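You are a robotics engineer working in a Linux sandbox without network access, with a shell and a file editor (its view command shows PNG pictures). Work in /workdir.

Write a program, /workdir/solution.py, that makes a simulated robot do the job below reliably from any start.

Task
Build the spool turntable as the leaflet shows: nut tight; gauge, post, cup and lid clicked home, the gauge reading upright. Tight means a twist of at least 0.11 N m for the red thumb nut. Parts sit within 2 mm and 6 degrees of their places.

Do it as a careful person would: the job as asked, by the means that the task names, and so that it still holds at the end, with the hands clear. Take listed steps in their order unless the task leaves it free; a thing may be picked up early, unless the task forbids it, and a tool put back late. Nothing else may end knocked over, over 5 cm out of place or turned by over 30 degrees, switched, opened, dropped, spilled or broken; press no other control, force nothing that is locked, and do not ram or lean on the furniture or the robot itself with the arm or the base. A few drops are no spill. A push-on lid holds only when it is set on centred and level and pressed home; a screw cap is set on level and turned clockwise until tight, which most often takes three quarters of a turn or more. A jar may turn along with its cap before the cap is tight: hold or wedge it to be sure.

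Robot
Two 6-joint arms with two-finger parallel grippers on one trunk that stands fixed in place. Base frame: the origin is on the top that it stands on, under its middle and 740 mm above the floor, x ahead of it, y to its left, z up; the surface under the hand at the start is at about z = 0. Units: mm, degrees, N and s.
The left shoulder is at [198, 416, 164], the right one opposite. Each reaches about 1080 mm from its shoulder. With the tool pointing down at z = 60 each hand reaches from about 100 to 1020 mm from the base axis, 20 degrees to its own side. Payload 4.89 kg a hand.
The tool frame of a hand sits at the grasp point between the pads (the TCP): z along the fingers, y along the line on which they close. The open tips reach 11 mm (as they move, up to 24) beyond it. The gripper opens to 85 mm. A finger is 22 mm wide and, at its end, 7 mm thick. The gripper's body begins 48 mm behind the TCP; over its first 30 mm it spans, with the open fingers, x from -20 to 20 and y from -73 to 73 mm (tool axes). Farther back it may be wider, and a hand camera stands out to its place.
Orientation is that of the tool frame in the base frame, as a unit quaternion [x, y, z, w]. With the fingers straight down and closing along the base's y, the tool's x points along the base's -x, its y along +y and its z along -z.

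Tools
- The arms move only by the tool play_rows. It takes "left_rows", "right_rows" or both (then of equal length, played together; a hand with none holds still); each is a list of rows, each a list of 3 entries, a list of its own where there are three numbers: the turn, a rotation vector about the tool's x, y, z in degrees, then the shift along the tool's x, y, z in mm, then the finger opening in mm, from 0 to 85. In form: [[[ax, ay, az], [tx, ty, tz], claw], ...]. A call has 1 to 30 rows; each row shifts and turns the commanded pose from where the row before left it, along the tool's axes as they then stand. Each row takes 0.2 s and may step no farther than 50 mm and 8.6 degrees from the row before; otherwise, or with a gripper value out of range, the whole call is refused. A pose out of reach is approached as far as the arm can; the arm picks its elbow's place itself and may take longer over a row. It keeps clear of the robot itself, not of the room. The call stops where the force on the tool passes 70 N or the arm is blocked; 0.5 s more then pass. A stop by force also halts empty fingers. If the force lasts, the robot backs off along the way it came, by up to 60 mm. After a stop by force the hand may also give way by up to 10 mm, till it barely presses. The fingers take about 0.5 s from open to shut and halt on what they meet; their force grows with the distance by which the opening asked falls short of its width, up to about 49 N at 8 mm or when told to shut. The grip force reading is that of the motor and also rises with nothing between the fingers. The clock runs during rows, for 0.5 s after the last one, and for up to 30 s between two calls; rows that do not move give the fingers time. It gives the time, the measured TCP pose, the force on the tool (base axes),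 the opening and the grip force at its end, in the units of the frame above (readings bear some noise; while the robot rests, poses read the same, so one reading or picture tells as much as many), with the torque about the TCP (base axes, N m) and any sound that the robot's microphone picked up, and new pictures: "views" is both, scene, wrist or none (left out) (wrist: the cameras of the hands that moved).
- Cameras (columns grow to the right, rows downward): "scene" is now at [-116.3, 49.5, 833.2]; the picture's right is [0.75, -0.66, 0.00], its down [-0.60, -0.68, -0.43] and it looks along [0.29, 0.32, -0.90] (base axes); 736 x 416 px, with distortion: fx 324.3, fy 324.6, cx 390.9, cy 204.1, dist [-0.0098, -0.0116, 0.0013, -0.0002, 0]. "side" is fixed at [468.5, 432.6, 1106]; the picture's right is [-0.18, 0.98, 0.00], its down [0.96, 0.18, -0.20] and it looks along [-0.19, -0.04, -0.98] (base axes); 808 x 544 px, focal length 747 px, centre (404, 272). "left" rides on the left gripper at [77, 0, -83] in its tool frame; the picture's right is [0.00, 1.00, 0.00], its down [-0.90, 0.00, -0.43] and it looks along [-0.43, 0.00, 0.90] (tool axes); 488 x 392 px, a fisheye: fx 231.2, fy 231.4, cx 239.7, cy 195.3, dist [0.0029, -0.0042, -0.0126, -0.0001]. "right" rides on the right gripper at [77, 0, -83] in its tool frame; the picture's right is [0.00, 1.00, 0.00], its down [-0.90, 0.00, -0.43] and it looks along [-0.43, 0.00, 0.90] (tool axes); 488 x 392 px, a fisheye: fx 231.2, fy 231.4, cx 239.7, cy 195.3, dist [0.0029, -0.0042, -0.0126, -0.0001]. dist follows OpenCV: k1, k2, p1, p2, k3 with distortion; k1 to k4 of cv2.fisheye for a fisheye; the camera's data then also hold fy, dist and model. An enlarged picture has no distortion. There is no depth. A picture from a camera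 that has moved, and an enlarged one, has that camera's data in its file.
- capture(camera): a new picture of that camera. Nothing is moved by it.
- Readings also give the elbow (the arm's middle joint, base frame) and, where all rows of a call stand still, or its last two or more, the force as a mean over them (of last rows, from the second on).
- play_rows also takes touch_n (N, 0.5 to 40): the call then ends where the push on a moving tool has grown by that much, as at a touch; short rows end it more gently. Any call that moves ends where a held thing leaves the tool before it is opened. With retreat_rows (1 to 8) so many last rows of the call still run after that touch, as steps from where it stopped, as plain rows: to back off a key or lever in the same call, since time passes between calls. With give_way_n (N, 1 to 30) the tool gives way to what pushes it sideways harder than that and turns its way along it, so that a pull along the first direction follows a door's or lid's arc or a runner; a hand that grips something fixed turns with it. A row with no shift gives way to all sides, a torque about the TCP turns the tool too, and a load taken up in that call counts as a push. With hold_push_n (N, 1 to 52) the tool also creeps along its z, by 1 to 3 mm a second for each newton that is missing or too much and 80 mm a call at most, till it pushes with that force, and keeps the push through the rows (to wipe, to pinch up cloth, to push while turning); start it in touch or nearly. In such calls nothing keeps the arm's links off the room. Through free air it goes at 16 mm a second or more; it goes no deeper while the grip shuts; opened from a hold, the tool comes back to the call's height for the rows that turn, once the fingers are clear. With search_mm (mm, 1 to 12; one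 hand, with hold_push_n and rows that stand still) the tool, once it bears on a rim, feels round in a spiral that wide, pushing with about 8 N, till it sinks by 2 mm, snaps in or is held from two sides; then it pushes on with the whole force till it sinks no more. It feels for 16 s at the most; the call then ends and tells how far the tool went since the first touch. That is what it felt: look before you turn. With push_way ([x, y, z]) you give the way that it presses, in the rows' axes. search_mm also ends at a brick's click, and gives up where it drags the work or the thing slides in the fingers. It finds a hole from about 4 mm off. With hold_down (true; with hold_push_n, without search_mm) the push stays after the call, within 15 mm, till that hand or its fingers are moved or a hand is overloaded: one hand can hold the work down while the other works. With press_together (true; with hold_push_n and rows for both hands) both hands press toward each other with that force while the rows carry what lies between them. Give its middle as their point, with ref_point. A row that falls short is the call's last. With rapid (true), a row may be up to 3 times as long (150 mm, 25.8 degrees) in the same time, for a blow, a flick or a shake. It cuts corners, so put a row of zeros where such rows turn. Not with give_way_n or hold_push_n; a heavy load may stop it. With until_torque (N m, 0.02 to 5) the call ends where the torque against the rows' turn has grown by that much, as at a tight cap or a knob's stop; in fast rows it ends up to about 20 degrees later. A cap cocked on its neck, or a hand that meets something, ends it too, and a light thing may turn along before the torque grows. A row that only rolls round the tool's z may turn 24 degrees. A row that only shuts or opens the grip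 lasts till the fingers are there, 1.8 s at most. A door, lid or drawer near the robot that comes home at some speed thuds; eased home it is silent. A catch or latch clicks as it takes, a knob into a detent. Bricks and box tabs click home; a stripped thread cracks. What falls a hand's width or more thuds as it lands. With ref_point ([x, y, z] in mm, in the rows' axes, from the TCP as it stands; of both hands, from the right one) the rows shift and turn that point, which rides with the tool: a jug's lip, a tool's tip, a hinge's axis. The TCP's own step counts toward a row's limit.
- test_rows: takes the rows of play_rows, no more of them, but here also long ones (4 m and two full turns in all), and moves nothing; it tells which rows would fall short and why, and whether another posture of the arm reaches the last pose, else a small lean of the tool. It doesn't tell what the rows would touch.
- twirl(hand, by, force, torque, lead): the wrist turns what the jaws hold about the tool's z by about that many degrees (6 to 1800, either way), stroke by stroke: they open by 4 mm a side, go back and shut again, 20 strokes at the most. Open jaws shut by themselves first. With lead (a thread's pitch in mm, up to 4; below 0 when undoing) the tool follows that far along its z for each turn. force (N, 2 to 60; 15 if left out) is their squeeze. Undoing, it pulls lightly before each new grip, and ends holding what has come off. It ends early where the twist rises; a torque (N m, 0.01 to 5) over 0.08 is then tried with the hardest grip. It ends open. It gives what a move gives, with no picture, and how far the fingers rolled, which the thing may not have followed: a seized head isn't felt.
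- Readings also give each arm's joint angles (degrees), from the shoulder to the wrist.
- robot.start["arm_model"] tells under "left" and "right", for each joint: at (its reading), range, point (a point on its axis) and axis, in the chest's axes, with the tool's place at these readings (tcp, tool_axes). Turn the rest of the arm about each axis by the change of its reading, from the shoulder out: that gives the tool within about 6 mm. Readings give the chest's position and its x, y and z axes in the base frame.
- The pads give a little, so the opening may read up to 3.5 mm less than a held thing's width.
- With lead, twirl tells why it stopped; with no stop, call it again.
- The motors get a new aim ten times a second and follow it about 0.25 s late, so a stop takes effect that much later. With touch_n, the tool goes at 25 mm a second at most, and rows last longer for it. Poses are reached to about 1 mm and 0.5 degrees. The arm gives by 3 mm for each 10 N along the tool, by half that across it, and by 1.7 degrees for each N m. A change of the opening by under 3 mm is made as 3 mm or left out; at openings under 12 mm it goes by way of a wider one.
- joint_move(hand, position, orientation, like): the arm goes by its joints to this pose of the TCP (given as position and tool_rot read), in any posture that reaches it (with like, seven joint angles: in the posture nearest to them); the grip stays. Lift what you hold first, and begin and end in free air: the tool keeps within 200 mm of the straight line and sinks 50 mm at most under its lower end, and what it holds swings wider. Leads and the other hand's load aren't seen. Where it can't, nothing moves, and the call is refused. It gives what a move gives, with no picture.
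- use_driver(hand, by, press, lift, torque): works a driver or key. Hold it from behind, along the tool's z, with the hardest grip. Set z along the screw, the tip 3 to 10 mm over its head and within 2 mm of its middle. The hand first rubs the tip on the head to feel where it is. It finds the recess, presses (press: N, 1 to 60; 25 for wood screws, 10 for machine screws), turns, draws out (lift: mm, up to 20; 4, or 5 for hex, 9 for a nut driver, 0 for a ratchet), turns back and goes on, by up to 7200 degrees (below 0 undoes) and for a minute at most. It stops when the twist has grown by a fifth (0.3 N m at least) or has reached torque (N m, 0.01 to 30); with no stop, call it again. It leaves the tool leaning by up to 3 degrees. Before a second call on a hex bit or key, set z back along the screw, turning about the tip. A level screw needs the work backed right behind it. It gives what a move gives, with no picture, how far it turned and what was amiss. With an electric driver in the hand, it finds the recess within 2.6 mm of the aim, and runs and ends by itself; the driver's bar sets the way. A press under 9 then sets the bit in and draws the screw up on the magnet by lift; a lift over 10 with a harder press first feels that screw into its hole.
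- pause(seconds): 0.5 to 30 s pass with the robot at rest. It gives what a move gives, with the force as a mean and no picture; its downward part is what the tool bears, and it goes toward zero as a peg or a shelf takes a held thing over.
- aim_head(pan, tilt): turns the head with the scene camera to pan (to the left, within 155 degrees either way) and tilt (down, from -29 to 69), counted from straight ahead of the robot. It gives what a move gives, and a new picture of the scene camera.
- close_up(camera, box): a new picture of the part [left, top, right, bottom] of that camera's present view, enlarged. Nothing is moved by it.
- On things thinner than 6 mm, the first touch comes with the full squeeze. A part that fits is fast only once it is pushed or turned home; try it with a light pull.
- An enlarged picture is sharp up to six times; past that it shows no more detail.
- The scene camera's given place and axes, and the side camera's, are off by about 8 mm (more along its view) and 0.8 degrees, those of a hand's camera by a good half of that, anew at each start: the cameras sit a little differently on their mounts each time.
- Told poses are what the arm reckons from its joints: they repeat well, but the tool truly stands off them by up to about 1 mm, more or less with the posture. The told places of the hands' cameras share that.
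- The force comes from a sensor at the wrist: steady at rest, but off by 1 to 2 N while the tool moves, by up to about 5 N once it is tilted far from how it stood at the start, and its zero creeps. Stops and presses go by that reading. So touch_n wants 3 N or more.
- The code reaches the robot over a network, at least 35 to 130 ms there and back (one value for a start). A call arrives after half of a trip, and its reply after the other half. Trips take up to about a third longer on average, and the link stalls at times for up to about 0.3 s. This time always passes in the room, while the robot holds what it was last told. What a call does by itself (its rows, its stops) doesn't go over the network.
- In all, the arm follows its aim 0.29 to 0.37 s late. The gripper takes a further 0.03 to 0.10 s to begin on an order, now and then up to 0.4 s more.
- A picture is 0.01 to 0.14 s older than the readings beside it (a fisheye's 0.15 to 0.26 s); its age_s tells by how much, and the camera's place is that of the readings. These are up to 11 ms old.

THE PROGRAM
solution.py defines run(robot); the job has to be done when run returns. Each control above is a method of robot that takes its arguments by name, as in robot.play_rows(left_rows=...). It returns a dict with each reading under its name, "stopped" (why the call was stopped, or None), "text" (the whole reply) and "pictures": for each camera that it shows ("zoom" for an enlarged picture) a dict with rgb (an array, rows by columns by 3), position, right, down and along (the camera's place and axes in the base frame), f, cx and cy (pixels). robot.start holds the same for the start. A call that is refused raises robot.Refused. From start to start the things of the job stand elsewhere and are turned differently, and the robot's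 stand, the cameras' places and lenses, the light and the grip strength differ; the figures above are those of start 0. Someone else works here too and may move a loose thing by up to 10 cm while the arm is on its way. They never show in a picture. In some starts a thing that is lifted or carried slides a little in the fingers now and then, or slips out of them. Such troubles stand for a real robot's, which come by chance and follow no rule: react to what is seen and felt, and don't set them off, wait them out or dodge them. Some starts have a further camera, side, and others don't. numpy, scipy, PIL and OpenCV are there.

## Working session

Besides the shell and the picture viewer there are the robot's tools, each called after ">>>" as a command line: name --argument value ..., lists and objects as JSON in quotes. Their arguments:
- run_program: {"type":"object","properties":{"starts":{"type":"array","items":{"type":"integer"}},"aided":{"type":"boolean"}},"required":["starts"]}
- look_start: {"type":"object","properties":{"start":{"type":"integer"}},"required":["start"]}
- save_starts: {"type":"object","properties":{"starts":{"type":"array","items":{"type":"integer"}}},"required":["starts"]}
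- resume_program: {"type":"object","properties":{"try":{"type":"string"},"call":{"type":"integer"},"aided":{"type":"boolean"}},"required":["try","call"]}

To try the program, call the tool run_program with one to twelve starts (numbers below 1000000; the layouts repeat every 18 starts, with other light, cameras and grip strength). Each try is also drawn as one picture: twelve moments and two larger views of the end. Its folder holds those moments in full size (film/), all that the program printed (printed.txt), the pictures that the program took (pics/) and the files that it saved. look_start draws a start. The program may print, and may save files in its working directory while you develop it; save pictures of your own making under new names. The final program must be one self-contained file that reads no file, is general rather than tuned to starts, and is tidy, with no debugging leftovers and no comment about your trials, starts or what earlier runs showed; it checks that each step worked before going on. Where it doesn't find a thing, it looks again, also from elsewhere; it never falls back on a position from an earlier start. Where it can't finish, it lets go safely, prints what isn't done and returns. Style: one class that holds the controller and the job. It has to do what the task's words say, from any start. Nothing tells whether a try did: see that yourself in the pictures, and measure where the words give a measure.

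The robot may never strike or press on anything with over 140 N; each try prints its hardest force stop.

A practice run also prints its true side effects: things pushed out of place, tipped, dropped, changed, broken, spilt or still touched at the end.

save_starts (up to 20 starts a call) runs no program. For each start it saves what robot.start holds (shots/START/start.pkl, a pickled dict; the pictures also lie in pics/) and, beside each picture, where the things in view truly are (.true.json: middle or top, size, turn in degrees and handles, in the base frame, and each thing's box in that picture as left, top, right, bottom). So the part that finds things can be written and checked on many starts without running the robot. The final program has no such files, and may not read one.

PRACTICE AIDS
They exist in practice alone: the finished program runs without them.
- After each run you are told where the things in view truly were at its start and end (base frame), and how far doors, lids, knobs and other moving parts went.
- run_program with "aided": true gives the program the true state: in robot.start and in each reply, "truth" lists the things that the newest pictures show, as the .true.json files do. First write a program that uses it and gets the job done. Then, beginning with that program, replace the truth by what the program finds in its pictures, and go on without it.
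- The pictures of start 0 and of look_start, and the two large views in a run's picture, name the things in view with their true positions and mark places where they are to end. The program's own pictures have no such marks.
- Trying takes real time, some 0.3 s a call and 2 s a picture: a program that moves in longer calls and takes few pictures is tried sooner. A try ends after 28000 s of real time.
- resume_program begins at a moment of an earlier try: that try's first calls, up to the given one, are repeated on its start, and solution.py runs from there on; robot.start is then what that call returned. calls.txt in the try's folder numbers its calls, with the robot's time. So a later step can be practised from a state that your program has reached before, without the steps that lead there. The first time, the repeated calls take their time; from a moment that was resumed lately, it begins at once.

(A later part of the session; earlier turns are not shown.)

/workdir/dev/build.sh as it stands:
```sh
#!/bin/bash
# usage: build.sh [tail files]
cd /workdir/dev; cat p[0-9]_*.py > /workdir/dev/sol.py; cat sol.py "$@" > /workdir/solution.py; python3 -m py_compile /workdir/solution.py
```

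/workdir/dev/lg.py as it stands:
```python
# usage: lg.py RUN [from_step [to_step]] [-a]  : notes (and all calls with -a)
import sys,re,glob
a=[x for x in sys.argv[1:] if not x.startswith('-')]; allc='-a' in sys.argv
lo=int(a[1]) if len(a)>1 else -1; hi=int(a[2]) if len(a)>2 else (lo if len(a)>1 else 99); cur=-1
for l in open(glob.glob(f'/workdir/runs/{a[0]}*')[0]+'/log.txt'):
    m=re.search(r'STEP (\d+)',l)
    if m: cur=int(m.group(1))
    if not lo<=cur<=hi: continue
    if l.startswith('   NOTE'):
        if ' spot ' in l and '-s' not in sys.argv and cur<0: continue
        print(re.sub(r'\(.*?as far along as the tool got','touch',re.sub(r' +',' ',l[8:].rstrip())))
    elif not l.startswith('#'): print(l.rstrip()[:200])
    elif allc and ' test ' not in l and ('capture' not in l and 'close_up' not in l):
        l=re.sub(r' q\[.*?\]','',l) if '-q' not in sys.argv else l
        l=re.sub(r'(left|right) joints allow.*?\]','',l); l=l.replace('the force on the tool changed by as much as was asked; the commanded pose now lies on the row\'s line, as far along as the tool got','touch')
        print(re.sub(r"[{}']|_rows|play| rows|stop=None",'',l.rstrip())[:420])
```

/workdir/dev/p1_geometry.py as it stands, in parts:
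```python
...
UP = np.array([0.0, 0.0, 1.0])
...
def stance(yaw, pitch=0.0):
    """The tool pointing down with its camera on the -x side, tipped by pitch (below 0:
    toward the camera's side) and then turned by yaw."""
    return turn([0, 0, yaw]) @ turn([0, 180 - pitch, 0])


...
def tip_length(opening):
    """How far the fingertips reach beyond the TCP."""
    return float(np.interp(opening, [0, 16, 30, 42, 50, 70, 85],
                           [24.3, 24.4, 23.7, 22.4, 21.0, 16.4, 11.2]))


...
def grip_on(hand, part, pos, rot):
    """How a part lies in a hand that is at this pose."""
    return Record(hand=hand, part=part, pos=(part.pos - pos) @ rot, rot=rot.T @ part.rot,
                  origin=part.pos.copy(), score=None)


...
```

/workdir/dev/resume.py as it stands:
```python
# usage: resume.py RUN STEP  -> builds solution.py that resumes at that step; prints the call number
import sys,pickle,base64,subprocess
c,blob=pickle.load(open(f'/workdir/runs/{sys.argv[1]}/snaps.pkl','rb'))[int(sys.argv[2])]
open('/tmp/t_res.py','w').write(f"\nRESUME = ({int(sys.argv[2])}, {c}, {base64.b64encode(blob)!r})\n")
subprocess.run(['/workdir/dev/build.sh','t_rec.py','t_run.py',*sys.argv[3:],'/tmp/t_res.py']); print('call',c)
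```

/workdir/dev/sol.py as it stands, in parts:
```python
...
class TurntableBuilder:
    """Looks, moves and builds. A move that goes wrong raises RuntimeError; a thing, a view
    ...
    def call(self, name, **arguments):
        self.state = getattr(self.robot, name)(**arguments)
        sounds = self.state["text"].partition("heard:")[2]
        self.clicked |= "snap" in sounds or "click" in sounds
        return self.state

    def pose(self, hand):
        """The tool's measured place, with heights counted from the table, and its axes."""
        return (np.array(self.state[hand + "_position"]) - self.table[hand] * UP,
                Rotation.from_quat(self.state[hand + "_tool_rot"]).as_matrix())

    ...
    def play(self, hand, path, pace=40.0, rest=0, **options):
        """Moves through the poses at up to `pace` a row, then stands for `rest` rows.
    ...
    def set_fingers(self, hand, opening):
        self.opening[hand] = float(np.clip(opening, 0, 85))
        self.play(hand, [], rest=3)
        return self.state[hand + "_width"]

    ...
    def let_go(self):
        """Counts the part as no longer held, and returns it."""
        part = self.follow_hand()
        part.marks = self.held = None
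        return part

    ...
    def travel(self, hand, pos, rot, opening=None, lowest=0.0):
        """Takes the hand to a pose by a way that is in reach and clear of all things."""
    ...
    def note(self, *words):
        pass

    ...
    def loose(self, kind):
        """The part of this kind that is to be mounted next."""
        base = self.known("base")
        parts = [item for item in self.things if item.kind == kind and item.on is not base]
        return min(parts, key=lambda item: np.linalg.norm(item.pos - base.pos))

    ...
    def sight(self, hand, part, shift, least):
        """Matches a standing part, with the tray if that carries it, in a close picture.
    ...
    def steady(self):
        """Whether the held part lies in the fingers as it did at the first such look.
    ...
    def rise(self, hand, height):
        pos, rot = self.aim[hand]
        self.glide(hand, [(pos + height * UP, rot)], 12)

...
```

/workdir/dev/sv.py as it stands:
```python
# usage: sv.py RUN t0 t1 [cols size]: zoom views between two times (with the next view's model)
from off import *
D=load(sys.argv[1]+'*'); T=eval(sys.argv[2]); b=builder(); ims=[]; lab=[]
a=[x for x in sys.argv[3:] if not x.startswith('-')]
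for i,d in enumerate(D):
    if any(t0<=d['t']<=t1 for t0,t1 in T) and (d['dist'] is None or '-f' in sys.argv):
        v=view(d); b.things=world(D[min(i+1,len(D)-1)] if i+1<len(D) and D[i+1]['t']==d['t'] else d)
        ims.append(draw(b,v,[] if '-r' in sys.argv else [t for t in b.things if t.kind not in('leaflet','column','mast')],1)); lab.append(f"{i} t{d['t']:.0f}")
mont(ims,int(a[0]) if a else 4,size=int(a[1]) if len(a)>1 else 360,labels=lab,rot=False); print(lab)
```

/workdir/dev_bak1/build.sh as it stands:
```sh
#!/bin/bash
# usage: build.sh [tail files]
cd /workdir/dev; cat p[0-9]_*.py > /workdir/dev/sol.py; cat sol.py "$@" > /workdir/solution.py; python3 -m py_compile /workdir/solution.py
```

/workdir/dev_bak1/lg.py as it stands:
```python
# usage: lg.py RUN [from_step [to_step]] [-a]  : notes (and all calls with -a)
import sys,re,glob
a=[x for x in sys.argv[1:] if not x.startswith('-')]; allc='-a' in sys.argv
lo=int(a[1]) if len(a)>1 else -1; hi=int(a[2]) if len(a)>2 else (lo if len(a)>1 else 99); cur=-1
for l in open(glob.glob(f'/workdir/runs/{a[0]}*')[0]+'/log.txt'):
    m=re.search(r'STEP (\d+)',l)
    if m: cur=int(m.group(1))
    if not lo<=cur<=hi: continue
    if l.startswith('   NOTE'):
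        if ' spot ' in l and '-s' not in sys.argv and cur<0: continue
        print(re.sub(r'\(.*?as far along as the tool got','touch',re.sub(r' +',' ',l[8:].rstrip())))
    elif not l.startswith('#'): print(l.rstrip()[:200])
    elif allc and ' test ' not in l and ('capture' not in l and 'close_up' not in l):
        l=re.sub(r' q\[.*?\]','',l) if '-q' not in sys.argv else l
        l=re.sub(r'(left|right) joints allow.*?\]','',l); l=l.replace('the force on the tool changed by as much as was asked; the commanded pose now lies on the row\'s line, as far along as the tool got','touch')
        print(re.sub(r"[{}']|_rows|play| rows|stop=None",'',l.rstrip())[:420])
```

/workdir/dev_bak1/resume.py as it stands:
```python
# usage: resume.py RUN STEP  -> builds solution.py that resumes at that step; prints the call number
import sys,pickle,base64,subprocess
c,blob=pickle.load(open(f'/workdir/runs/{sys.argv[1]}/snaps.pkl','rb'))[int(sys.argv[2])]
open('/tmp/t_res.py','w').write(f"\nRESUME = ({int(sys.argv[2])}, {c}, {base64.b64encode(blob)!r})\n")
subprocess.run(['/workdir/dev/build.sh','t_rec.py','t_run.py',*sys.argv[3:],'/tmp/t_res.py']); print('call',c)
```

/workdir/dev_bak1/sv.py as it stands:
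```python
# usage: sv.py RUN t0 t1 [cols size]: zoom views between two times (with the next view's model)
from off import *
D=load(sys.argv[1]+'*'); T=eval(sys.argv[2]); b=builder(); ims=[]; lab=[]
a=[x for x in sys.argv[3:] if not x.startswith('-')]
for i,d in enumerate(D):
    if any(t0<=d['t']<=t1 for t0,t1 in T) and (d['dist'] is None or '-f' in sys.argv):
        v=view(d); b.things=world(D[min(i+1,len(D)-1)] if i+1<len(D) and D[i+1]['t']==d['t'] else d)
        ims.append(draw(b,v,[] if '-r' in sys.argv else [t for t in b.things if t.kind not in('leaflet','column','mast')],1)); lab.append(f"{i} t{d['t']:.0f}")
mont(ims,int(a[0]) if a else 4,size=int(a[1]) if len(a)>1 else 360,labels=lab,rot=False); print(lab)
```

>>> run_program --starts '[120,121,122,123,124,125,126,127,128]'

```text
start 120: the program ran to its end; ended at 557 s after 239 calls; force stops 0; side effects: none; picture: runs/029_start120/film.png
truly, at the start (base frame, mm): turntable base middle [249.0, 432.0, 31.0], turned -69.0 degrees; race disc middle [156.0, 640.0, 7.0], turned -72.0 degrees; ball cage middle [146.0, 778.0, 7.0], turned -101.0 degrees; spool platter middle [97.0, 222.0, 10.0], turned -86.0 degrees; sample spool middle [367.0, 107.0, 22.0], turned -79.0 degrees; steel ball middle [272.0, 717.0, 13.0], turned -90.0 degrees; steel ball middle [271.0, 671.0, 13.0], turned -90.0 degrees; steel ball middle [271.0, 625.0, 13.0], turned -90.0 degrees; steel ball middle [318.0, 717.0, 13.0], turned -90.0 degrees; steel ball middle [317.0, 671.0, 13.0], turned -90.0 degrees; steel ball middle [317.0, 625.0, 13.0], turned -90.0 degrees; felt plug middle [265.0, 197.0, 9.0], turned -112.0 degrees; desiccant pod middle [258.0, 818.0, 20.0], turned -85.0 degrees; desiccant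 pod middle [386.0, 763.0, 20.0], turned -67.0 degrees; red thumb nut middle [86.0, 120.0, 7.0], turned -102.0 degrees; wiper post middle [234.0, 272.0, 24.0], turned -85.0 degrees
truly, at the end (base frame, mm): turntable base middle [249.0, 432.0, 31.0], turned -69.0 degrees; race disc middle [156.0, 640.0, 7.0], turned -72.0 degrees; ball cage middle [146.0, 778.0, 7.0], turned -101.0 degrees; spool platter middle [97.0, 222.0, 10.0], turned -86.0 degrees; sample spool middle [367.0, 107.0, 22.0], turned -79.0 degrees; steel ball middle [272.0, 717.0, 13.0], turned -90.0 degrees; steel ball middle [271.0, 671.0, 13.0], turned -90.0 degrees; steel ball middle [271.0, 625.0, 13.0], turned -90.0 degrees; steel ball middle [318.0, 717.0, 13.0], turned -90.0 degrees; steel ball middle [317.0, 671.0, 13.0], turned -90.0 degrees; steel ball middle [317.0, 625.0, 13.0], turned -90.0 degrees; felt plug middle [265.0, 197.0, 9.0], turned -112.0 degrees; desiccant pod middle [258.0, 818.0, 20.0], turned -85.0 degrees; desiccant pod middle [386.0, 763.0, 20.0], turned -67.0 degrees; red thumb nut middle [86.0, 120.0, 7.0], turned -102.0 degrees; wiper post middle [234.0, 272.0, 24.0], turned -85.0 degrees
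Stopped, as there is no free place for the base within reach. Not mounted: pod, pod, gauge, race, cage, ball, ball, ball, ball, ball, ball, platter, nut, post, cup, felt, lid, spool
troubles: ['147s there is no free place for the base within reach', '189s there is no free place for the base within reach', '231s there is no free place for the base within reach', '278s there is no free place for the base within reach', '321s there is no free place for the base within reach', '363s there is no free place for the base within reach', '407s there is no free place for the base within reach', '450s there is no free place for the base within reach', '490s there is no free place for the base within reach', '533s there is no free place for the base within reach', '533s there is no free place for the base within reach'] cpu 171

start 121: the program ran to its end; ended at 1861 s after 913 calls; force stops 0; side effects: none; picture: runs/029_start121/film.png
truly, at the start (base frame, mm): turntable base middle [366.0, 433.0, 31.0], turned -96.0 degrees; race disc middle [245.0, 628.0, 7.0], turned -90.0 degrees; ball cage middle [221.0, 777.0, 7.0], turned -110.0 degrees; spool platter middle [174.0, 286.0, 10.0], turned -99.0 degrees; sample spool middle [531.0, 105.0, 22.0], turned -103.0 degrees; steel ball middle [375.0, 706.0, 13.0], turned -82.0 degrees; steel ball middle [381.0, 660.0, 13.0], turned -82.0 degrees; steel ball middle [388.0, 615.0, 13.0], turned -82.0 degrees; steel ball middle [420.0, 712.0, 13.0], turned -82.0 degrees; steel ball middle [427.0, 667.0, 13.0], turned -82.0 degrees; steel ball middle [433.0, 621.0, 13.0], turned -82.0 degrees; felt plug middle [393.0, 282.0, 9.0], turned -122.0 degrees; desiccant pod middle [372.0, 777.0, 20.0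], turned -108.0 degrees; desiccant pod middle [546.0, 712.0, 20.0], turned -70.0 degrees; red thumb nut middle [375.0, 191.0, 7.0], turned -101.0 degrees; wiper post middle [405.0, 230.0, 24.0], turned -75.0 degrees
truly, at the end (base frame, mm): turntable base middle [322.0, 402.0, 31.0], turned -93.0 degrees; race disc middle [323.0, 427.0, 19.0], turned -123.0 degrees; ball cage middle [323.0, 427.0, 22.0], turned -154.0 degrees; spool platter middle [323.0, 427.0, 40.0], turned 160.0 degrees; sample spool middle [555.0, 90.0, 22.0], turned -110.0 degrees; steel ball middle [291.0, 448.0, 23.0], turned -168.0 degrees; steel ball middle [355.0, 442.0, 23.0], turned -108.0 degrees; steel ball middle [321.0, 391.0, 23.0], turned -49.0 degrees; steel ball middle [289.0, 411.0, 23.0], turned -108.0 degrees; steel ball middle [325.0, 464.0, 23.0], turned 147.0 degrees; steel ball middle [352.0, 406.0, 23.0], turned 25.0 degrees; felt plug middle [360.0, 320.0, 72.0], turned 176.0 degrees; desiccant pod middle [374.0, 497.0, 36.0], turned -132.0 degrees; desiccant pod middle [277.0, 495.0, 32.0], turned -89.0 degrees; red thumb nut middle [323.0, 427.0, 58.0], turned -159.0 degrees; wiper post middle [360.0, 320.0, 36.0], turned -63.0 degrees
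Stopped, as the spool has slid in the fingers. Not mounted: spool
troubles: ['1144s the spool has slid in the fingers', '1220s the spool has slid in the fingers', '1297s the spool has slid in the fingers', '1373s the spool has slid in the fingers', '1451s the spool has slid in the fingers', '1530s the spool has slid in the fingers', '1606s the spool has slid in the fingers', '1680s the spool has slid in the fingers', '1755s the spool has slid in the fingers', '1832s the spool has slid in the fingers', '1832s the spool has slid in the fingers'] cpu 155

start 122: the program ran to its end; ended at 1006 s after 537 calls; force stops 0; side effects: none; picture: runs/029_start122/film.png
truly, at the start (base frame, mm): turntable base middle [242.0, 417.0, 31.0], turned -90.0 degrees; race disc middle [85.0, 593.0, 7.0], turned -79.0 degrees; ball cage middle [129.0, 770.0, 7.0], turned -74.0 degrees; spool platter middle [80.0, 228.0, 10.0], turned -100.0 degrees; sample spool middle [363.0, 102.0, 22.0], turned -107.0 degrees; steel ball middle [296.0, 699.0, 13.0], turned -95.0 degrees; steel ball middle [292.0, 653.0, 13.0], turned -95.0 degrees; steel ball middle [288.0, 607.0, 13.0], turned -95.0 degrees; steel ball middle [342.0, 695.0, 13.0], turned -95.0 degrees; steel ball middle [338.0, 649.0, 13.0], turned -95.0 degrees; steel ball middle [334.0, 603.0, 13.0], turned -95.0 degrees; felt plug middle [223.0, 165.0, 9.0], turned -85.0 degrees; desiccant pod middle [250.0, 814.0, 20.0], turned -106.0 degrees; desiccant pod middle [220.0, 694.0, 20.0], turned -94.0 degrees; red thumb nut middle [191.0, 81.0, 7.0], turned -66.0 degrees; wiper post middle [226.0, 243.0, 24.0], turned -122.0 degrees
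truly, at the end (base frame, mm): turntable base middle [242.0, 417.0, 31.0], turned -90.0 degrees; race disc middle [243.0, 442.0, 19.0], turned -157.0 degrees; ball cage middle [243.0, 442.0, 22.0], turned -150.0 degrees; spool platter middle [80.0, 228.0, 10.0], turned -100.0 degrees; sample spool middle [363.0, 102.0, 22.0], turned -107.0 degrees; steel ball middle [212.0, 460.0, 23.0], turned 162.0 degrees; steel ball middle [274.0, 460.0, 23.0], turned -139.0 degrees; steel ball middle [243.0, 406.0, 23.0], turned 149.0 degrees; steel ball middle [212.0, 424.0, 23.0], turned -119.0 degrees; steel ball middle [242.0, 480.0, 23.0], turned -87.0 degrees; steel ball middle [275.0, 425.0, 23.0], turned 176.0 degrees; felt plug middle [223.0, 165.0, 9.0], turned -85.0 degrees; desiccant pod middle [293.0, 508.0, 32.0], turned -120.0 degrees; desiccant pod middle [192.0, 508.0, 32.0], turned 176.0 degrees; red thumb nut middle [191.0, 81.0, 7.0], turned -66.0 degrees; wiper post middle [226.0, 243.0, 24.0], turned -122.0 degrees
Stopped, as there is no free place for the base within reach. Not mounted: platter, nut, post, cup, felt, lid, spool
troubles: ['670s there is no free place for the base within reach', '693s there is no free place for the base within reach', '729s there is no free place for the base within reach', '767s there is no free place for the base within reach', '803s there is no free place for the base within reach', '839s there is no free place for the base within reach', '876s there is no free place for the base within reach', '912s there is no free place for the base within reach', '948s there is no free place for the base within reach', '986s there is no free place for the base within reach', '986s there is no free place for the base within reach']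 cpu 126

start 123: the program ran to its end; ended at 1358 s after 693 calls; force stops 0; side effects: none; picture: runs/029_start123/film.png
truly, at the start (base frame, mm): turntable base middle [295.0, 429.0, 31.0], turned -103.0 degrees; race disc middle [218.0, 659.0, 7.0], turned -98.0 degrees; ball cage middle [245.0, 808.0, 7.0], turned -53.0 degrees; spool platter middle [287.0, 227.0, 10.0], turned -83.0 degrees; sample spool middle [430.0, 108.0, 22.0], turned -107.0 degrees; steel ball middle [381.0, 702.0, 13.0], turned -79.0 degrees; steel ball middle [390.0, 656.0, 13.0], turned -79.0 degrees; steel ball middle [399.0, 611.0, 13.0], turned -79.0 degrees; steel ball middle [426.0, 710.0, 13.0], turned -79.0 degrees; steel ball middle [435.0, 665.0, 13.0], turned -79.0 degrees; steel ball middle [444.0, 620.0, 13.0], turned -79.0 degrees; felt plug middle [424.0, 200.0, 9.0], turned -80.0 degrees; desiccant pod middle [390.0, 802.0, 20.0], turned -78.0 degrees; desiccant pod middle [456.0, 817.0, 20.0], turned -73.0 degrees; red thumb nut middle [161.0, 268.0, 7.0], turned -55.0 degrees; wiper post middle [434.0, 370.0, 24.0], turned -116.0 degrees
truly, at the end (base frame, mm): turntable base middle [296.0, 413.0, 31.0], turned -103.0 degrees; race disc middle [302.0, 437.0, 19.0], turned -142.0 degrees; ball cage middle [302.0, 438.0, 22.0], turned -103.0 degrees; spool platter middle [302.0, 438.0, 40.0], turned 129.0 degrees; sample spool middle [302.0, 438.0, 58.0], turned -120.0 degrees; steel ball middle [276.0, 463.0, 23.0], turned -170.0 degrees; steel ball middle [337.0, 449.0, 23.0], turned -123.0 degrees; steel ball middle [294.0, 403.0, 23.0], turned -50.0 degrees; steel ball middle [268.0, 428.0, 23.0], turned -139.0 degrees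; steel ball middle [310.0, 474.0, 23.0], turned -46.0 degrees; steel ball middle [328.0, 413.0, 23.0], turned 10.0 degrees; felt plug middle [320.0, 325.0, 72.0], turned -62.0 degrees; desiccant pod middle [268.0, 513.0, 32.0], turned -75.0 degrees; desiccant pod middle [366.0, 491.0, 32.0], turned -78.0 degrees; red thumb nut middle [302.0, 437.0, 58.0], turned -140.0 degrees; wiper post middle [319.0, 326.0, 36.0], turned -112.0 degrees
troubles: ['212s the pod has slid in the fingers', '790s the platter slipped out of the fingers'] cpu 94

start 124: the program ran to its end; ended at 1572 s after 820 calls; force stops 0; side effects: none; picture: runs/029_start124/film.png
truly, at the start (base frame, mm): turntable base middle [243.0, 418.0, 31.0], turned -82.0 degrees; race disc middle [66.0, 595.0, 7.0], turned -121.0 degrees; ball cage middle [88.0, 755.0, 7.0], turned -80.0 degrees; spool platter middle [183.0, 224.0, 10.0], turned -94.0 degrees; sample spool middle [419.0, 111.0, 22.0], turned -90.0 degrees; steel ball middle [289.0, 691.0, 13.0], turned -74.0 degrees; steel ball middle [302.0, 647.0, 13.0], turned -74.0 degrees; steel ball middle [315.0, 603.0, 13.0], turned -74.0 degrees; steel ball middle [334.0, 704.0, 13.0], turned -74.0 degrees; steel ball middle [346.0, 660.0, 13.0], turned -74.0 degrees; steel ball middle [359.0, 616.0, 13.0], turned -74.0 degrees; felt plug middle [302.0, 189.0, 9.0], turned -57.0 degrees; desiccant pod middle [288.0, 798.0, 20.0], turned -110.0 degrees; desiccant pod middle [467.0, 688.0, 20.0], turned -115.0 degrees; red thumb nut middle [3.0, 174.0, 7.0], turned -71.0 degrees; wiper post middle [316.0, 259.0, 24.0], turned -60.0 degrees
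truly, at the end (base frame, mm): turntable base middle [263.0, 402.0, 31.0], turned -84.0 degrees; race disc middle [261.0, 427.0, 19.0], turned -175.0 degrees; ball cage middle [261.0, 428.0, 22.0], turned -144.0 degrees; spool platter middle [261.0, 427.0, 40.0], turned -178.0 degrees; sample spool middle [260.0, 426.0, 58.0], turned -85.0 degrees; steel ball middle [228.0, 442.0, 23.0], turned -160.0 degrees; steel ball middle [290.0, 450.0, 23.0], turned -87.0 degrees; steel ball middle [265.0, 392.0, 23.0], turned -127.0 degrees; steel ball middle [232.0, 406.0, 23.0], turned -91.0 degrees; steel ball middle [258.0, 464.0, 23.0], turned -67.0 degrees; steel ball middle [294.0, 413.0, 23.0], turned -146.0 degrees; felt plug middle [314.0, 327.0, 72.0], turned -51.0 degrees; desiccant pod middle [303.0, 499.0, 32.0], turned -156.0 degrees; desiccant pod middle [204.0, 488.0, 32.0], turned -179.0 degrees; red thumb nut middle [261.0, 427.0, 58.0], turned -134.0 degrees; wiper post middle [314.0, 327.0, 36.0], turned -55.0 degrees
troubles: ['516s the pod has slid in the fingers', '799s the ball is not where it was'] cpu 108

start 125: the program ran to its end; ended at 136 s after 74 calls; force stops 0; side effects: none; picture: runs/029_start125/film.png
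truly, at the start (base frame, mm): turntable base middle [311.0, 438.0, 31.0], turned -102.0 degrees; race disc middle [275.0, 630.0, 7.0], turned -90.0 degrees; ball cage middle [139.0, 654.0, 7.0], turned -72.0 degrees; spool platter middle [291.0, 222.0, 10.0], turned -85.0 degrees; sample spool middle [520.0, 126.0, 22.0], turned -93.0 degrees; steel ball middle [372.0, 716.0, 13.0], turned -86.0 degrees; steel ball middle [375.0, 670.0, 13.0], turned -86.0 degrees; steel ball middle [378.0, 624.0, 13.0], turned -86.0 degrees; steel ball middle [417.0, 719.0, 13.0], turned -86.0 degrees; steel ball middle [421.0, 673.0, 13.0], turned -86.0 degrees; steel ball middle [424.0, 627.0, 13.0], turned -86.0 degrees; felt plug middle [466.0, 257.0, 9.0], turned -108.0 degrees; desiccant pod middle [273.0, 727.0, 20.0], turned -119.0 degrees; desiccant pod middle [326.0, 839.0, 20.0], turned -118.0 degrees; red thumb nut middle [229.0, 131.0, 7.0], turned -62.0 degrees; wiper post middle [432.0, 365.0, 24.0], turned -75.0 degrees
truly, at the end (base frame, mm): turntable base middle [311.0, 438.0, 31.0], turned -102.0 degrees; race disc middle [275.0, 630.0, 7.0], turned -90.0 degrees; ball cage middle [139.0, 654.0, 7.0], turned -72.0 degrees; spool platter middle [291.0, 222.0, 10.0], turned -85.0 degrees; sample spool middle [520.0, 126.0, 22.0], turned -93.0 degrees; steel ball middle [372.0, 716.0, 13.0], turned -86.0 degrees; steel ball middle [375.0, 670.0, 13.0], turned -86.0 degrees; steel ball middle [378.0, 624.0, 13.0], turned -86.0 degrees; steel ball middle [417.0, 719.0, 13.0], turned -86.0 degrees; steel ball middle [421.0, 673.0, 13.0], turned -86.0 degrees; steel ball middle [424.0, 627.0, 13.0], turned -86.0 degrees; felt plug middle [466.0, 257.0, 9.0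], turned -108.0 degrees; desiccant pod middle [273.0, 727.0, 20.0], turned -119.0 degrees; desiccant pod middle [326.0, 839.0, 20.0], turned -118.0 degrees; red thumb nut middle [229.0, 131.0, 7.0], turned -62.0 degrees; wiper post middle [432.0, 365.0, 24.0], turned -75.0 degrees
Stopped, as no clear way for the left hand. Not mounted: pod, pod, gauge, race, cage, ball, ball, ball, ball, ball, ball, platter, nut, post, cup, felt, lid, spool
troubles: ['114s no clear way for the left hand'] cpu 7

start 126: the program ran to its end; ended at 1967 s after 954 calls; force stops 0; side effects: none; picture: runs/029_start126/film.png
truly, at the start (base frame, mm): turntable base middle [312.0, 419.0, 31.0], turned -98.0 degrees; race disc middle [270.0, 618.0, 7.0], turned -88.0 degrees; ball cage middle [221.0, 767.0, 7.0], turned -84.0 degrees; spool platter middle [191.0, 222.0, 10.0], turned -85.0 degrees; sample spool middle [484.0, 95.0, 22.0], turned -75.0 degrees; steel ball middle [375.0, 704.0, 13.0], turned -79.0 degrees; steel ball middle [384.0, 658.0, 13.0], turned -79.0 degrees; steel ball middle [393.0, 613.0, 13.0], turned -79.0 degrees; steel ball middle [421.0, 712.0, 13.0], turned -79.0 degrees; steel ball middle [429.0, 667.0, 13.0], turned -79.0 degrees; steel ball middle [438.0, 622.0, 13.0], turned -79.0 degrees; felt plug middle [382.0, 150.0, 9.0], turned -109.0 degrees; desiccant pod middle [310.0, 719.0, 20.0], turned -82.0 degrees; desiccant pod middle [458.0, 822.0, 20.0], turned -83.0 degrees; red thumb nut middle [280.0, 80.0, 7.0], turned -100.0 degrees; wiper post middle [379.0, 221.0, 24.0], turned -108.0 degrees
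truly, at the end (base frame, mm): turntable base middle [303.0, 414.0, 31.0], turned -97.0 degrees; race disc middle [306.0, 439.0, 19.0], turned -125.0 degrees; ball cage middle [306.0, 440.0, 22.0], turned -150.0 degrees; spool platter middle [306.0, 438.0, 40.0], turned -143.0 degrees; sample spool middle [504.0, 76.0, 22.0], turned -88.0 degrees; steel ball middle [275.0, 457.0, 23.0], turned -168.0 degrees; steel ball middle [337.0, 457.0, 23.0], turned -125.0 degrees; steel ball middle [307.0, 402.0, 23.0], turned -50.0 degrees; steel ball middle [276.0, 421.0, 23.0], turned -121.0 degrees; steel ball middle [306.0, 475.0, 23.0], turned 142.0 degrees; steel ball middle [337.0, 422.0, 23.0], turned 8.0 degrees; felt plug middle [336.0, 329.0, 72.0], turned -85.0 degrees; desiccant pod middle [265.0, 510.0, 32.0], turned -114.0 degrees; desiccant pod middle [360.0, 504.0, 36.0], turned -114.0 degrees; red thumb nut middle [306.0, 439.0, 58.0], turned -162.0 degrees; wiper post middle [335.0, 329.0, 36.0], turned -99.0 degrees
Stopped, as the spool has slid in the fingers. Not mounted: spool
troubles: ['179s the pod has slid in the fingers', '1261s the spool has slid in the fingers', '1334s the spool has slid in the fingers', '1410s the spool has slid in the fingers', '1484s the spool has slid in the fingers', '1560s the spool has slid in the fingers', '1635s the spool has slid in the fingers', '1712s the spool has slid in the fingers', '1788s the spool has slid in the fingers', '1864s the spool has slid in the fingers', '1940s the spool has slid in the fingers', '1940s the spool has slid in the fingers'] cpu 152

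start 127: the program ran to its end; ended at 1212 s after 638 calls; force stops 0; side effects: none; picture: runs/029_start127/film.png
truly, at the start (base frame, mm): turntable base middle [258.0, 436.0, 31.0], turned -102.0 degrees; race disc middle [188.0, 628.0, 7.0], turned -89.0 degrees; ball cage middle [173.0, 758.0, 7.0], turned -72.0 degrees; spool platter middle [143.0, 231.0, 10.0], turned -92.0 degrees; sample spool middle [463.0, 147.0, 22.0], turned -107.0 degrees; steel ball middle [282.0, 711.0, 13.0], turned -92.0 degrees; steel ball middle [280.0, 666.0, 13.0], turned -92.0 degrees; steel ball middle [278.0, 620.0, 13.0], turned -92.0 degrees; steel ball middle [328.0, 710.0, 13.0], turned -92.0 degrees; steel ball middle [326.0, 664.0, 13.0], turned -92.0 degrees; steel ball middle [324.0, 618.0, 13.0], turned -92.0 degrees; felt plug middle [357.0, 237.0, 9.0], turned -76.0 degrees; desiccant pod middle [281.0, 774.0, 20.0], turned -85.0 degrees; desiccant pod middle [454.0, 779.0, 20.0], turned -120.0 degrees; red thumb nut middle [73.0, 134.0, 7.0], turned -69.0 degrees; wiper post middle [305.0, 271.0, 24.0], turned -79.0 degrees
truly, at the end (base frame, mm): turntable base middle [272.0, 412.0, 31.0], turned -102.0 degrees; race disc middle [277.0, 437.0, 19.0], turned -161.0 degrees; ball cage middle [277.0, 438.0, 22.0], turned -162.0 degrees; spool platter middle [277.0, 437.0, 40.0], turned -179.0 degrees; sample spool middle [277.0, 436.0, 58.0], turned -117.0 degrees; steel ball middle [250.0, 462.0, 23.0], turned 164.0 degrees; steel ball middle [311.0, 449.0, 23.0], turned -137.0 degrees; steel ball middle [270.0, 402.0, 23.0], turned 135.0 degrees; steel ball middle [243.0, 426.0, 23.0], turned -129.0 degrees; steel ball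 middle [285.0, 474.0, 23.0], turned -73.0 degrees; steel ball middle [304.0, 412.0, 23.0], turned -15.0 degrees; felt plug middle [296.0, 325.0, 72.0], turned -73.0 degrees; desiccant pod middle [242.0, 511.0, 32.0], turned -127.0 degrees; desiccant pod middle [340.0, 490.0, 32.0], turned -27.0 degrees; red thumb nut middle [277.0, 437.0, 58.0], turned 179.0 degrees; wiper post middle [296.0, 325.0, 36.0], turned -76.0 degrees
troubles: ['1116s the fingers did not close on the spool'] cpu 84

start 128: the program ran to its end; ended at 1691 s after 843 calls; force stops 0; side effects: turn pod is still touched; picture: runs/029_start128/film.png
truly, at the start (base frame, mm): turntable base middle [252.0, 443.0, 31.0], turned -81.0 degrees; race disc middle [100.0, 644.0, 7.0], turned -107.0 degrees; ball cage middle [149.0, 802.0, 7.0], turned -58.0 degrees; spool platter middle [60.0, 285.0, 10.0], turned -114.0 degrees; sample spool middle [420.0, 126.0, 22.0], turned -116.0 degrees; steel ball middle [291.0, 716.0, 13.0], turned -97.0 degrees; steel ball middle [286.0, 670.0, 13.0], turned -97.0 degrees; steel ball middle [280.0, 625.0, 13.0], turned -97.0 degrees; steel ball middle [337.0, 711.0, 13.0], turned -97.0 degrees; steel ball middle [331.0, 665.0, 13.0], turned -97.0 degrees; steel ball middle [326.0, 619.0, 13.0], turned -97.0 degrees; felt plug middle [342.0, 293.0, 9.0], turned -77.0 degrees; desiccant pod middle [222.0, 686.0, 20.0], turned -72.0 degrees; desiccant pod middle [262.0, 836.0, 20.0], turned -91.0 degrees; red thumb nut middle [160.0, 149.0, 7.0], turned -92.0 degrees; wiper post middle [216.0, 247.0, 24.0], turned -85.0 degrees
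truly, at the end (base frame, mm): turntable base middle [245.0, 382.0, 31.0], turned -68.0 degrees; race disc middle [236.0, 405.0, 19.0], turned 170.0 degrees; ball cage middle [236.0, 405.0, 22.0], turned -129.0 degrees; spool platter middle [236.0, 405.0, 40.0], turned -111.0 degrees; sample spool middle [400.0, 150.0, 50.0], turned 130.0 degrees; steel ball middle [201.0, 411.0, 23.0], turned -158.0 degrees; steel ball middle [259.0, 433.0, 23.0], turned -109.0 degrees; steel ball middle [249.0, 371.0, 23.0], turned 148.0 degrees; steel ball middle [214.0, 378.0, 23.0], turned -128.0 degrees; steel ball middle [223.0, 439.0, 23.0], turned -62.0 degrees; steel ball middle [272.0, 399.0, 23.0], turned -152.0 degrees; felt plug middle [314.0, 323.0, 72.0], turned -70.0 degrees; desiccant pod middle [168.0, 449.0, 34.0], turned -170.0 degrees; desiccant pod middle [258.0, 485.0, 32.0], turned -117.0 degrees; red thumb nut middle [236.0, 405.0, 58.0], turned -146.0 degrees; wiper post middle [314.0, 323.0, 36.0], turned -77.0 degrees
FAILED SystemError('too many troubles')
troubles: ['162s the fingers did not close on the pod', '286s the pod has slid in the fingers', '545s the cage slipped out of the fingers', '1318s the spool has slid in the fingers', '1401s the spool has slid in the fingers', '1488s the spool has slid in the fingers', '1573s the spool has slid in the fingers', '1589s the spool slipped out of the fingers', '1653s the spool has slid in the fingers', '1683s no clear way for the right hand', '1685s no clear way for the right hand', '1688s no clear way for the right hand', '1691s no clear way for the right hand'] cpu 181
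```

```bash
cd /workdir/dev; python3 lg.py 029_start121 17 17 | cut -c1-150 | head -24; python3 lg.py 029_start123 17 17 | cut -c1-150;  python3 lg.py 029_start125 | cut -c1-170 | tail -8
```

```text
#570 1115s STEP 17 spool
#570 1115s plan spool (30, 10) 11.63
#574 1124s sight spool 0.81 True [1.49 2.15 0. ] -0.0
#578 1132s grip spool 25.9 50.6 [1.2 1.4 3.1] [ 0.41 -0.3 0.87]
#579 1132s sight spool 0.81 True [ 0.62 -0.48 0. ] -0.0
#580 1132s marks 468 0.93
#584 1144s in hand 0.3 0.66 [-0.99 -0. 3.26] 3.71 25.2
#584 1144s TROUBLE the spool has slid in the fingers
 at mount_next:1785 > insert:1601 > take_aim:1586 > check_grip:1461 RuntimeError
#589 1159s put down [549. 72.46 44.88] 10.0 [-0.1 -0.96 7.23]
#596 1173s base 0.68 [-0.47 0.08 -0.04] [322.96 402.7 0. ] -93.34
#600 1181s strangers right -40 [[536.9 102.06 22.2 ]
 [484.21 100.24  22.2 ]
 [589.59 107.51  22.2 ]
 [513.28  54.82  22.2 ]
 [509.65 147.48  22.2 ]
 [567.79  58.46  22.2 ]
 [562.34 152.93  22.2 ]]
#606 1191s made out spool 0.83 [533.82 102.55 -0.71] [ 0. -0. 1.] [(0.83, 0), (0.82, 0), (0.18, 10)]
#606 1191s plan spool (30, 10) 11.63
#606 1191s plan spool (30, 10) 11.63
#609 1200s sight spool 0.82 True [0.15 0.13 0. ] -0.0
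#613 1208s grip spool 25.9 50.7 [-0.3 1.1 2.7] [ 0.01 -0.06 0.97]
#614 1208s sight spool 0.83 True [ 0.08 -0.29 0. ] -0.0
#662 1305s STEP 17 spool
#662 1305s plan spool (45, 10) 11.6
#667 1316s sight spool 0.77 True [-1.15 0.77 0. ] -0.0
#671 1323s grip spool 25.5 38.7 [-0.6 -0.5 0. ] [0.39 0.01 0.72]
#672 1323s sight spool 0.76 True [ 0.23 -0.24 0. ] -0.0
#673 1323s marks 609 0.9
#677 1334s in hand 0.92 0.92 [-0.01 0. 0.11] 0.05 25.5
#678 1334s base 0.61 [-0.01 0.26 0. ] [296.81 412.08 0. ] -102.89
#679 1334s support 0.78 [-0.24 0.25 0.04] [302.46 436.79 31. ] -102.89
#682 1338s in hand 0.89 0.89 [-0.02 0. 0.09] 0.09 25.5
#685 1345s lowered None 0.03 [-0.4 0.6 -0.5]
#685 1345s inserted 0.03 False
#686 1345s in hand 0.89 0.89 [ 0.02 -0. 0.15] 0.07 25.5
#689 1349s base 0.64 [ 0.01 0.02 -0. ] [296.79 412.09 0. ] -102.83
#690 1349s placed 0.73 True [-0.89 0.8 1.04] 0.0
#33 56s calibrate 0.72 [326.63 25.69 -0.42] -63.89
#33 56s mount [ -3.5 -5.25 -0.97 0.1 0.33 -0.1 4.18 -4.06 -0.19 -63.79] [0.05 0.03 0.07 0.1 0.07 0.09]
#54 103s calibrate 0.87 [142.49 651.6 -4.31] -11.62
#57 107s calibrate 0.92 [138.86 652.06 0.6 ] -11.6
#60 112s calibrate 0.87 [139.54 654.56 0.63] -12.51
#63 114s calibrate 0.84 [139.2 652.73 0.71] -12.61
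#65 114s GAVE UP no clear way for the left hand
 at run:1797 > survey:1055 > calibrate:1102 > travel:811 LookupError
```

```bash
cd /workdir/dev && python3 sv.py 029_start121 "[(1110,1146)]" 4 380 -f
```

```text
['159 t1115', '160 t1115', '161 t1124', '162 t1132', '163 t1132', '164 t1144']
```

View /tmp/a.png

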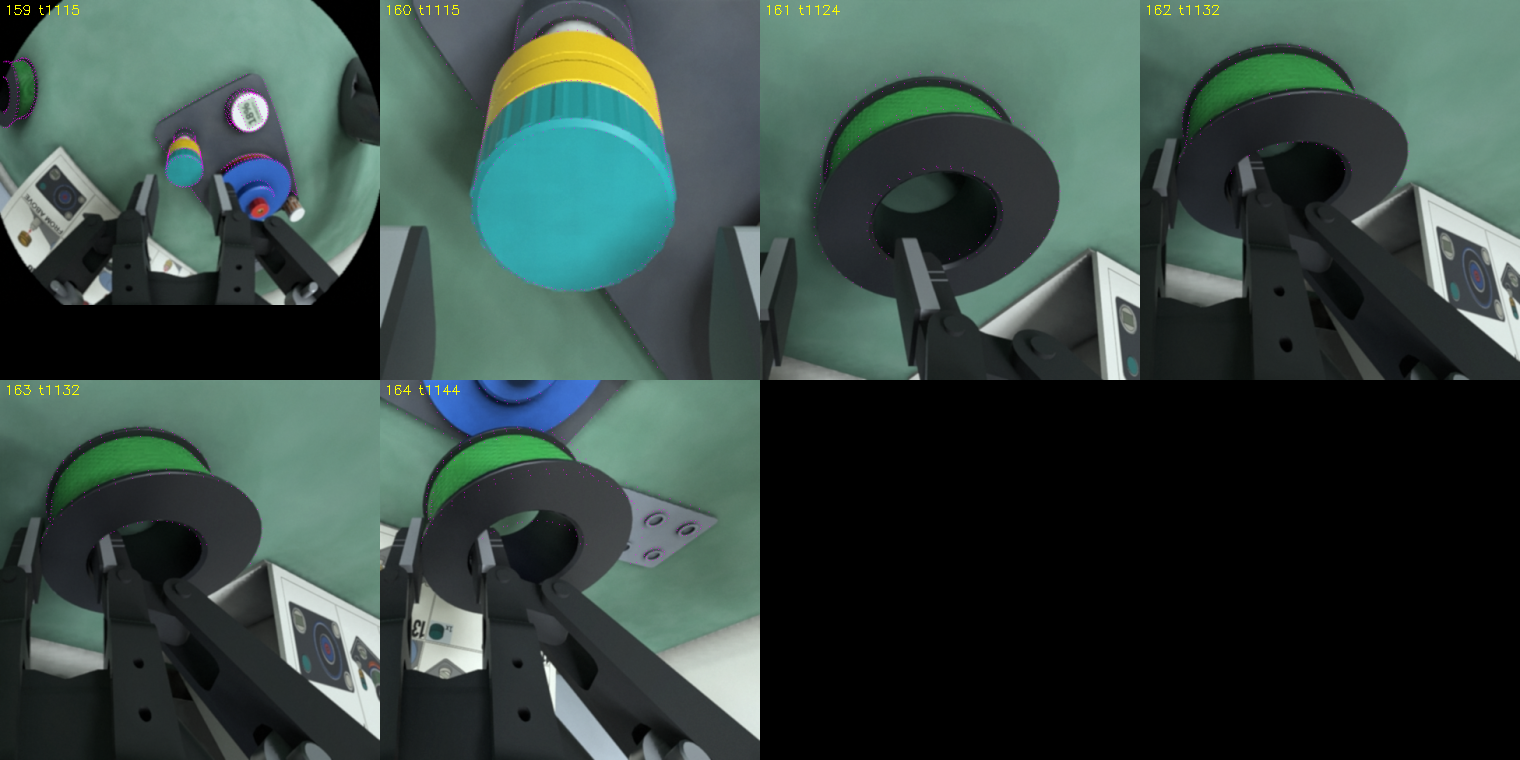

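```bash
cd /workdir/dev && cat > t_spool.py <<'EOF'

def mount_next(self, steps):
    step = steps[0]; hand = 'right'; part = self.loose('spool')
    def rep(tag):
        self.note(tag, self.pose(hand)[0], np.array(self.state[hand + "_ft_force"]), self.state[hand + "_width"], self.state[hand + "_gripper_force"], self.state['stopped'])
    rot = stance(45, 0)
    def at(low): return part.pos + low * UP - rot @ (0, 0, tip_length(32))
    self.travel(hand, at(60), rot, 20, 95); self.sight(hand, part, 7, .3); rep('hover')
    self.play(hand, [(at(60), rot), (at(29), rot)], pace=4, rest=2, touch_n=6); rep('in')
    for o in (34, 38, 44):
        self.set_fingers(hand, o); self.play(hand, [], rest=3); rep(f'open {o}')
    self.sight(hand, part, 2.5, .2)
    self.held = grip_on(hand, part, *self.pose(hand)); self.steady()
    self.rise(hand, 25); rep('lifted'); self.steady()
    self.play(hand, [(self.aim[hand][0] + [-60, 0, 0], rot), (self.aim[hand][0], rot)], pace=16, rest=3); rep('moved'); self.steady()
    self.call('pause', seconds=20); self.steady(); rep('waited')
    self.play(hand, [(at(27), rot)], pace=3, rest=2, touch_n=4); rep('down')
    self.let_go(); self.set_fingers(hand, 25); self.rise(hand, 40); rep('free'); self.sight(hand, part, 7, .3)
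    raise SystemExit
TurntableBuilder.mount_next = mount_next
EOF
python3 resume.py 029_start121 17 t_spool.py
```

```text
call 570
```

>>> resume_program --try "029_start121" --call 570

```text
start 121: the program ran to its end; ended at 1169 s after 23 calls; force stops 0; side effects: none; picture: runs/030_start121/film.png
truly, at the start (base frame, mm): turntable base middle [366.0, 433.0, 31.0], turned -96.0 degrees; race disc middle [245.0, 628.0, 7.0], turned -90.0 degrees; ball cage middle [221.0, 777.0, 7.0], turned -110.0 degrees; spool platter middle [174.0, 286.0, 10.0], turned -99.0 degrees; sample spool middle [531.0, 105.0, 22.0], turned -103.0 degrees; steel ball middle [375.0, 706.0, 13.0], turned -82.0 degrees; steel ball middle [381.0, 660.0, 13.0], turned -82.0 degrees; steel ball middle [388.0, 615.0, 13.0], turned -82.0 degrees; steel ball middle [420.0, 712.0, 13.0], turned -82.0 degrees; steel ball middle [427.0, 667.0, 13.0], turned -82.0 degrees; steel ball middle [433.0, 621.0, 13.0], turned -82.0 degrees; felt plug middle [393.0, 282.0, 9.0], turned -122.0 degrees; desiccant pod middle [372.0, 777.0, 20.0], turned -108.0 degrees; desiccant pod middle [546.0, 712.0, 20.0], turned -70.0 degrees; red thumb nut middle [375.0, 191.0, 7.0], turned -101.0 degrees; wiper post middle [405.0, 230.0, 24.0], turned -75.0 degrees
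truly, at the end (base frame, mm): turntable base middle [322.0, 402.0, 31.0], turned -93.0 degrees; race disc middle [323.0, 427.0, 19.0], turned -123.0 degrees; ball cage middle [323.0, 427.0, 22.0], turned -153.0 degrees; spool platter middle [323.0, 428.0, 40.0], turned 168.0 degrees; sample spool middle [531.0, 104.0, 22.0], turned -102.0 degrees; steel ball middle [291.0, 448.0, 23.0], turned -168.0 degrees; steel ball middle [354.0, 444.0, 23.0], turned -109.0 degrees; steel ball middle [322.0, 392.0, 23.0], turned -49.0 degrees; steel ball middle [289.0, 411.0, 23.0], turned -108.0 degrees; steel ball middle [325.0, 464.0, 23.0], turned 147.0 degrees; steel ball middle [353.0, 409.0, 23.0], turned 25.0 degrees; felt plug middle [360.0, 320.0, 72.0], turned 176.0 degrees; desiccant pod middle [376.0, 491.0, 32.0], turned -126.0 degrees; desiccant pod middle [277.0, 495.0, 32.0], turned -89.0 degrees; red thumb nut middle [323.0, 427.0, 58.0], turned -159.0 degrees; wiper post middle [360.0, 320.0, 36.0], turned -63.0 degrees
troubles: [] cpu 2
```

```bash
cd /workdir/dev && python3 lg.py 030_start121 | cut -c1-150; python3 sv.py 030_start121 "[(0,9999)]" 4 300 -r
```

```text
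#570 1116s STEP 17 spool
#574 1124s sight spool 0.86 True [1.51 1.94 0. ] -0.0
#574 1124s hover [530.6 103.3 83.42] [0. 1.1 0. ] 19.6 0.1 None
#575 1127s in [532.1 104.5 52.92] [-1.1 0.3 0.1] 19.6 0.0 None
#577 1130s open 34 [532. 104.8 52.52] [-0.6 1. 1.3] 34.0 0.2 None
#579 1133s open 38 [531.9 104.7 52.22] [-1. 0.8 -0.7] 38.3 0.1 None
#581 1136s open 44 [532.1 104.8 52.62] [-0.8 0.9 1. ] 43.6 0.1 None
#582 1136s sight spool 0.87 True [0.21 0.1 0. ] -0.0
#583 1136s marks 730 0.94
#584 1139s lifted [532.3 104.8 76.42] [-1.3 0.4 -1.9] 43.6 0.1 None
#585 1139s in hand 0.92 0.92 [ 0.06 -0. 0.02] -0.06 43.6
#586 1142s moved [532.2 104.9 76.82] [-0.7 0.5 -1.3] 43.6 0.2 None
#587 1142s in hand 0.92 0.91 [ 0.08 -0. 0.04] -0.08 43.6
#589 1163s in hand 0.92 0.91 [ 0.1 -0. 0.04] -0.09 43.6
#589 1163s waited [532.2 104.9 76.82] [-0.7 0.5 -1.3] 43.6 0.0 None
#590 1164s down [532.3 104.9 74.12] [-0.6 1.2 -1.5] 43.6 0.0 None
#592 1168s free [532.4 105.2 113.92] [-0.7 0.4 -0.2] 24.8 0.0 None
#593 1168s sight spool 0.36 True [-1.31 -5.85 0. ] 0.0
['0 t1124', '1 t1136', '2 t1136', '3 t1139', '4 t1142', '5 t1163', '6 t1168']
```

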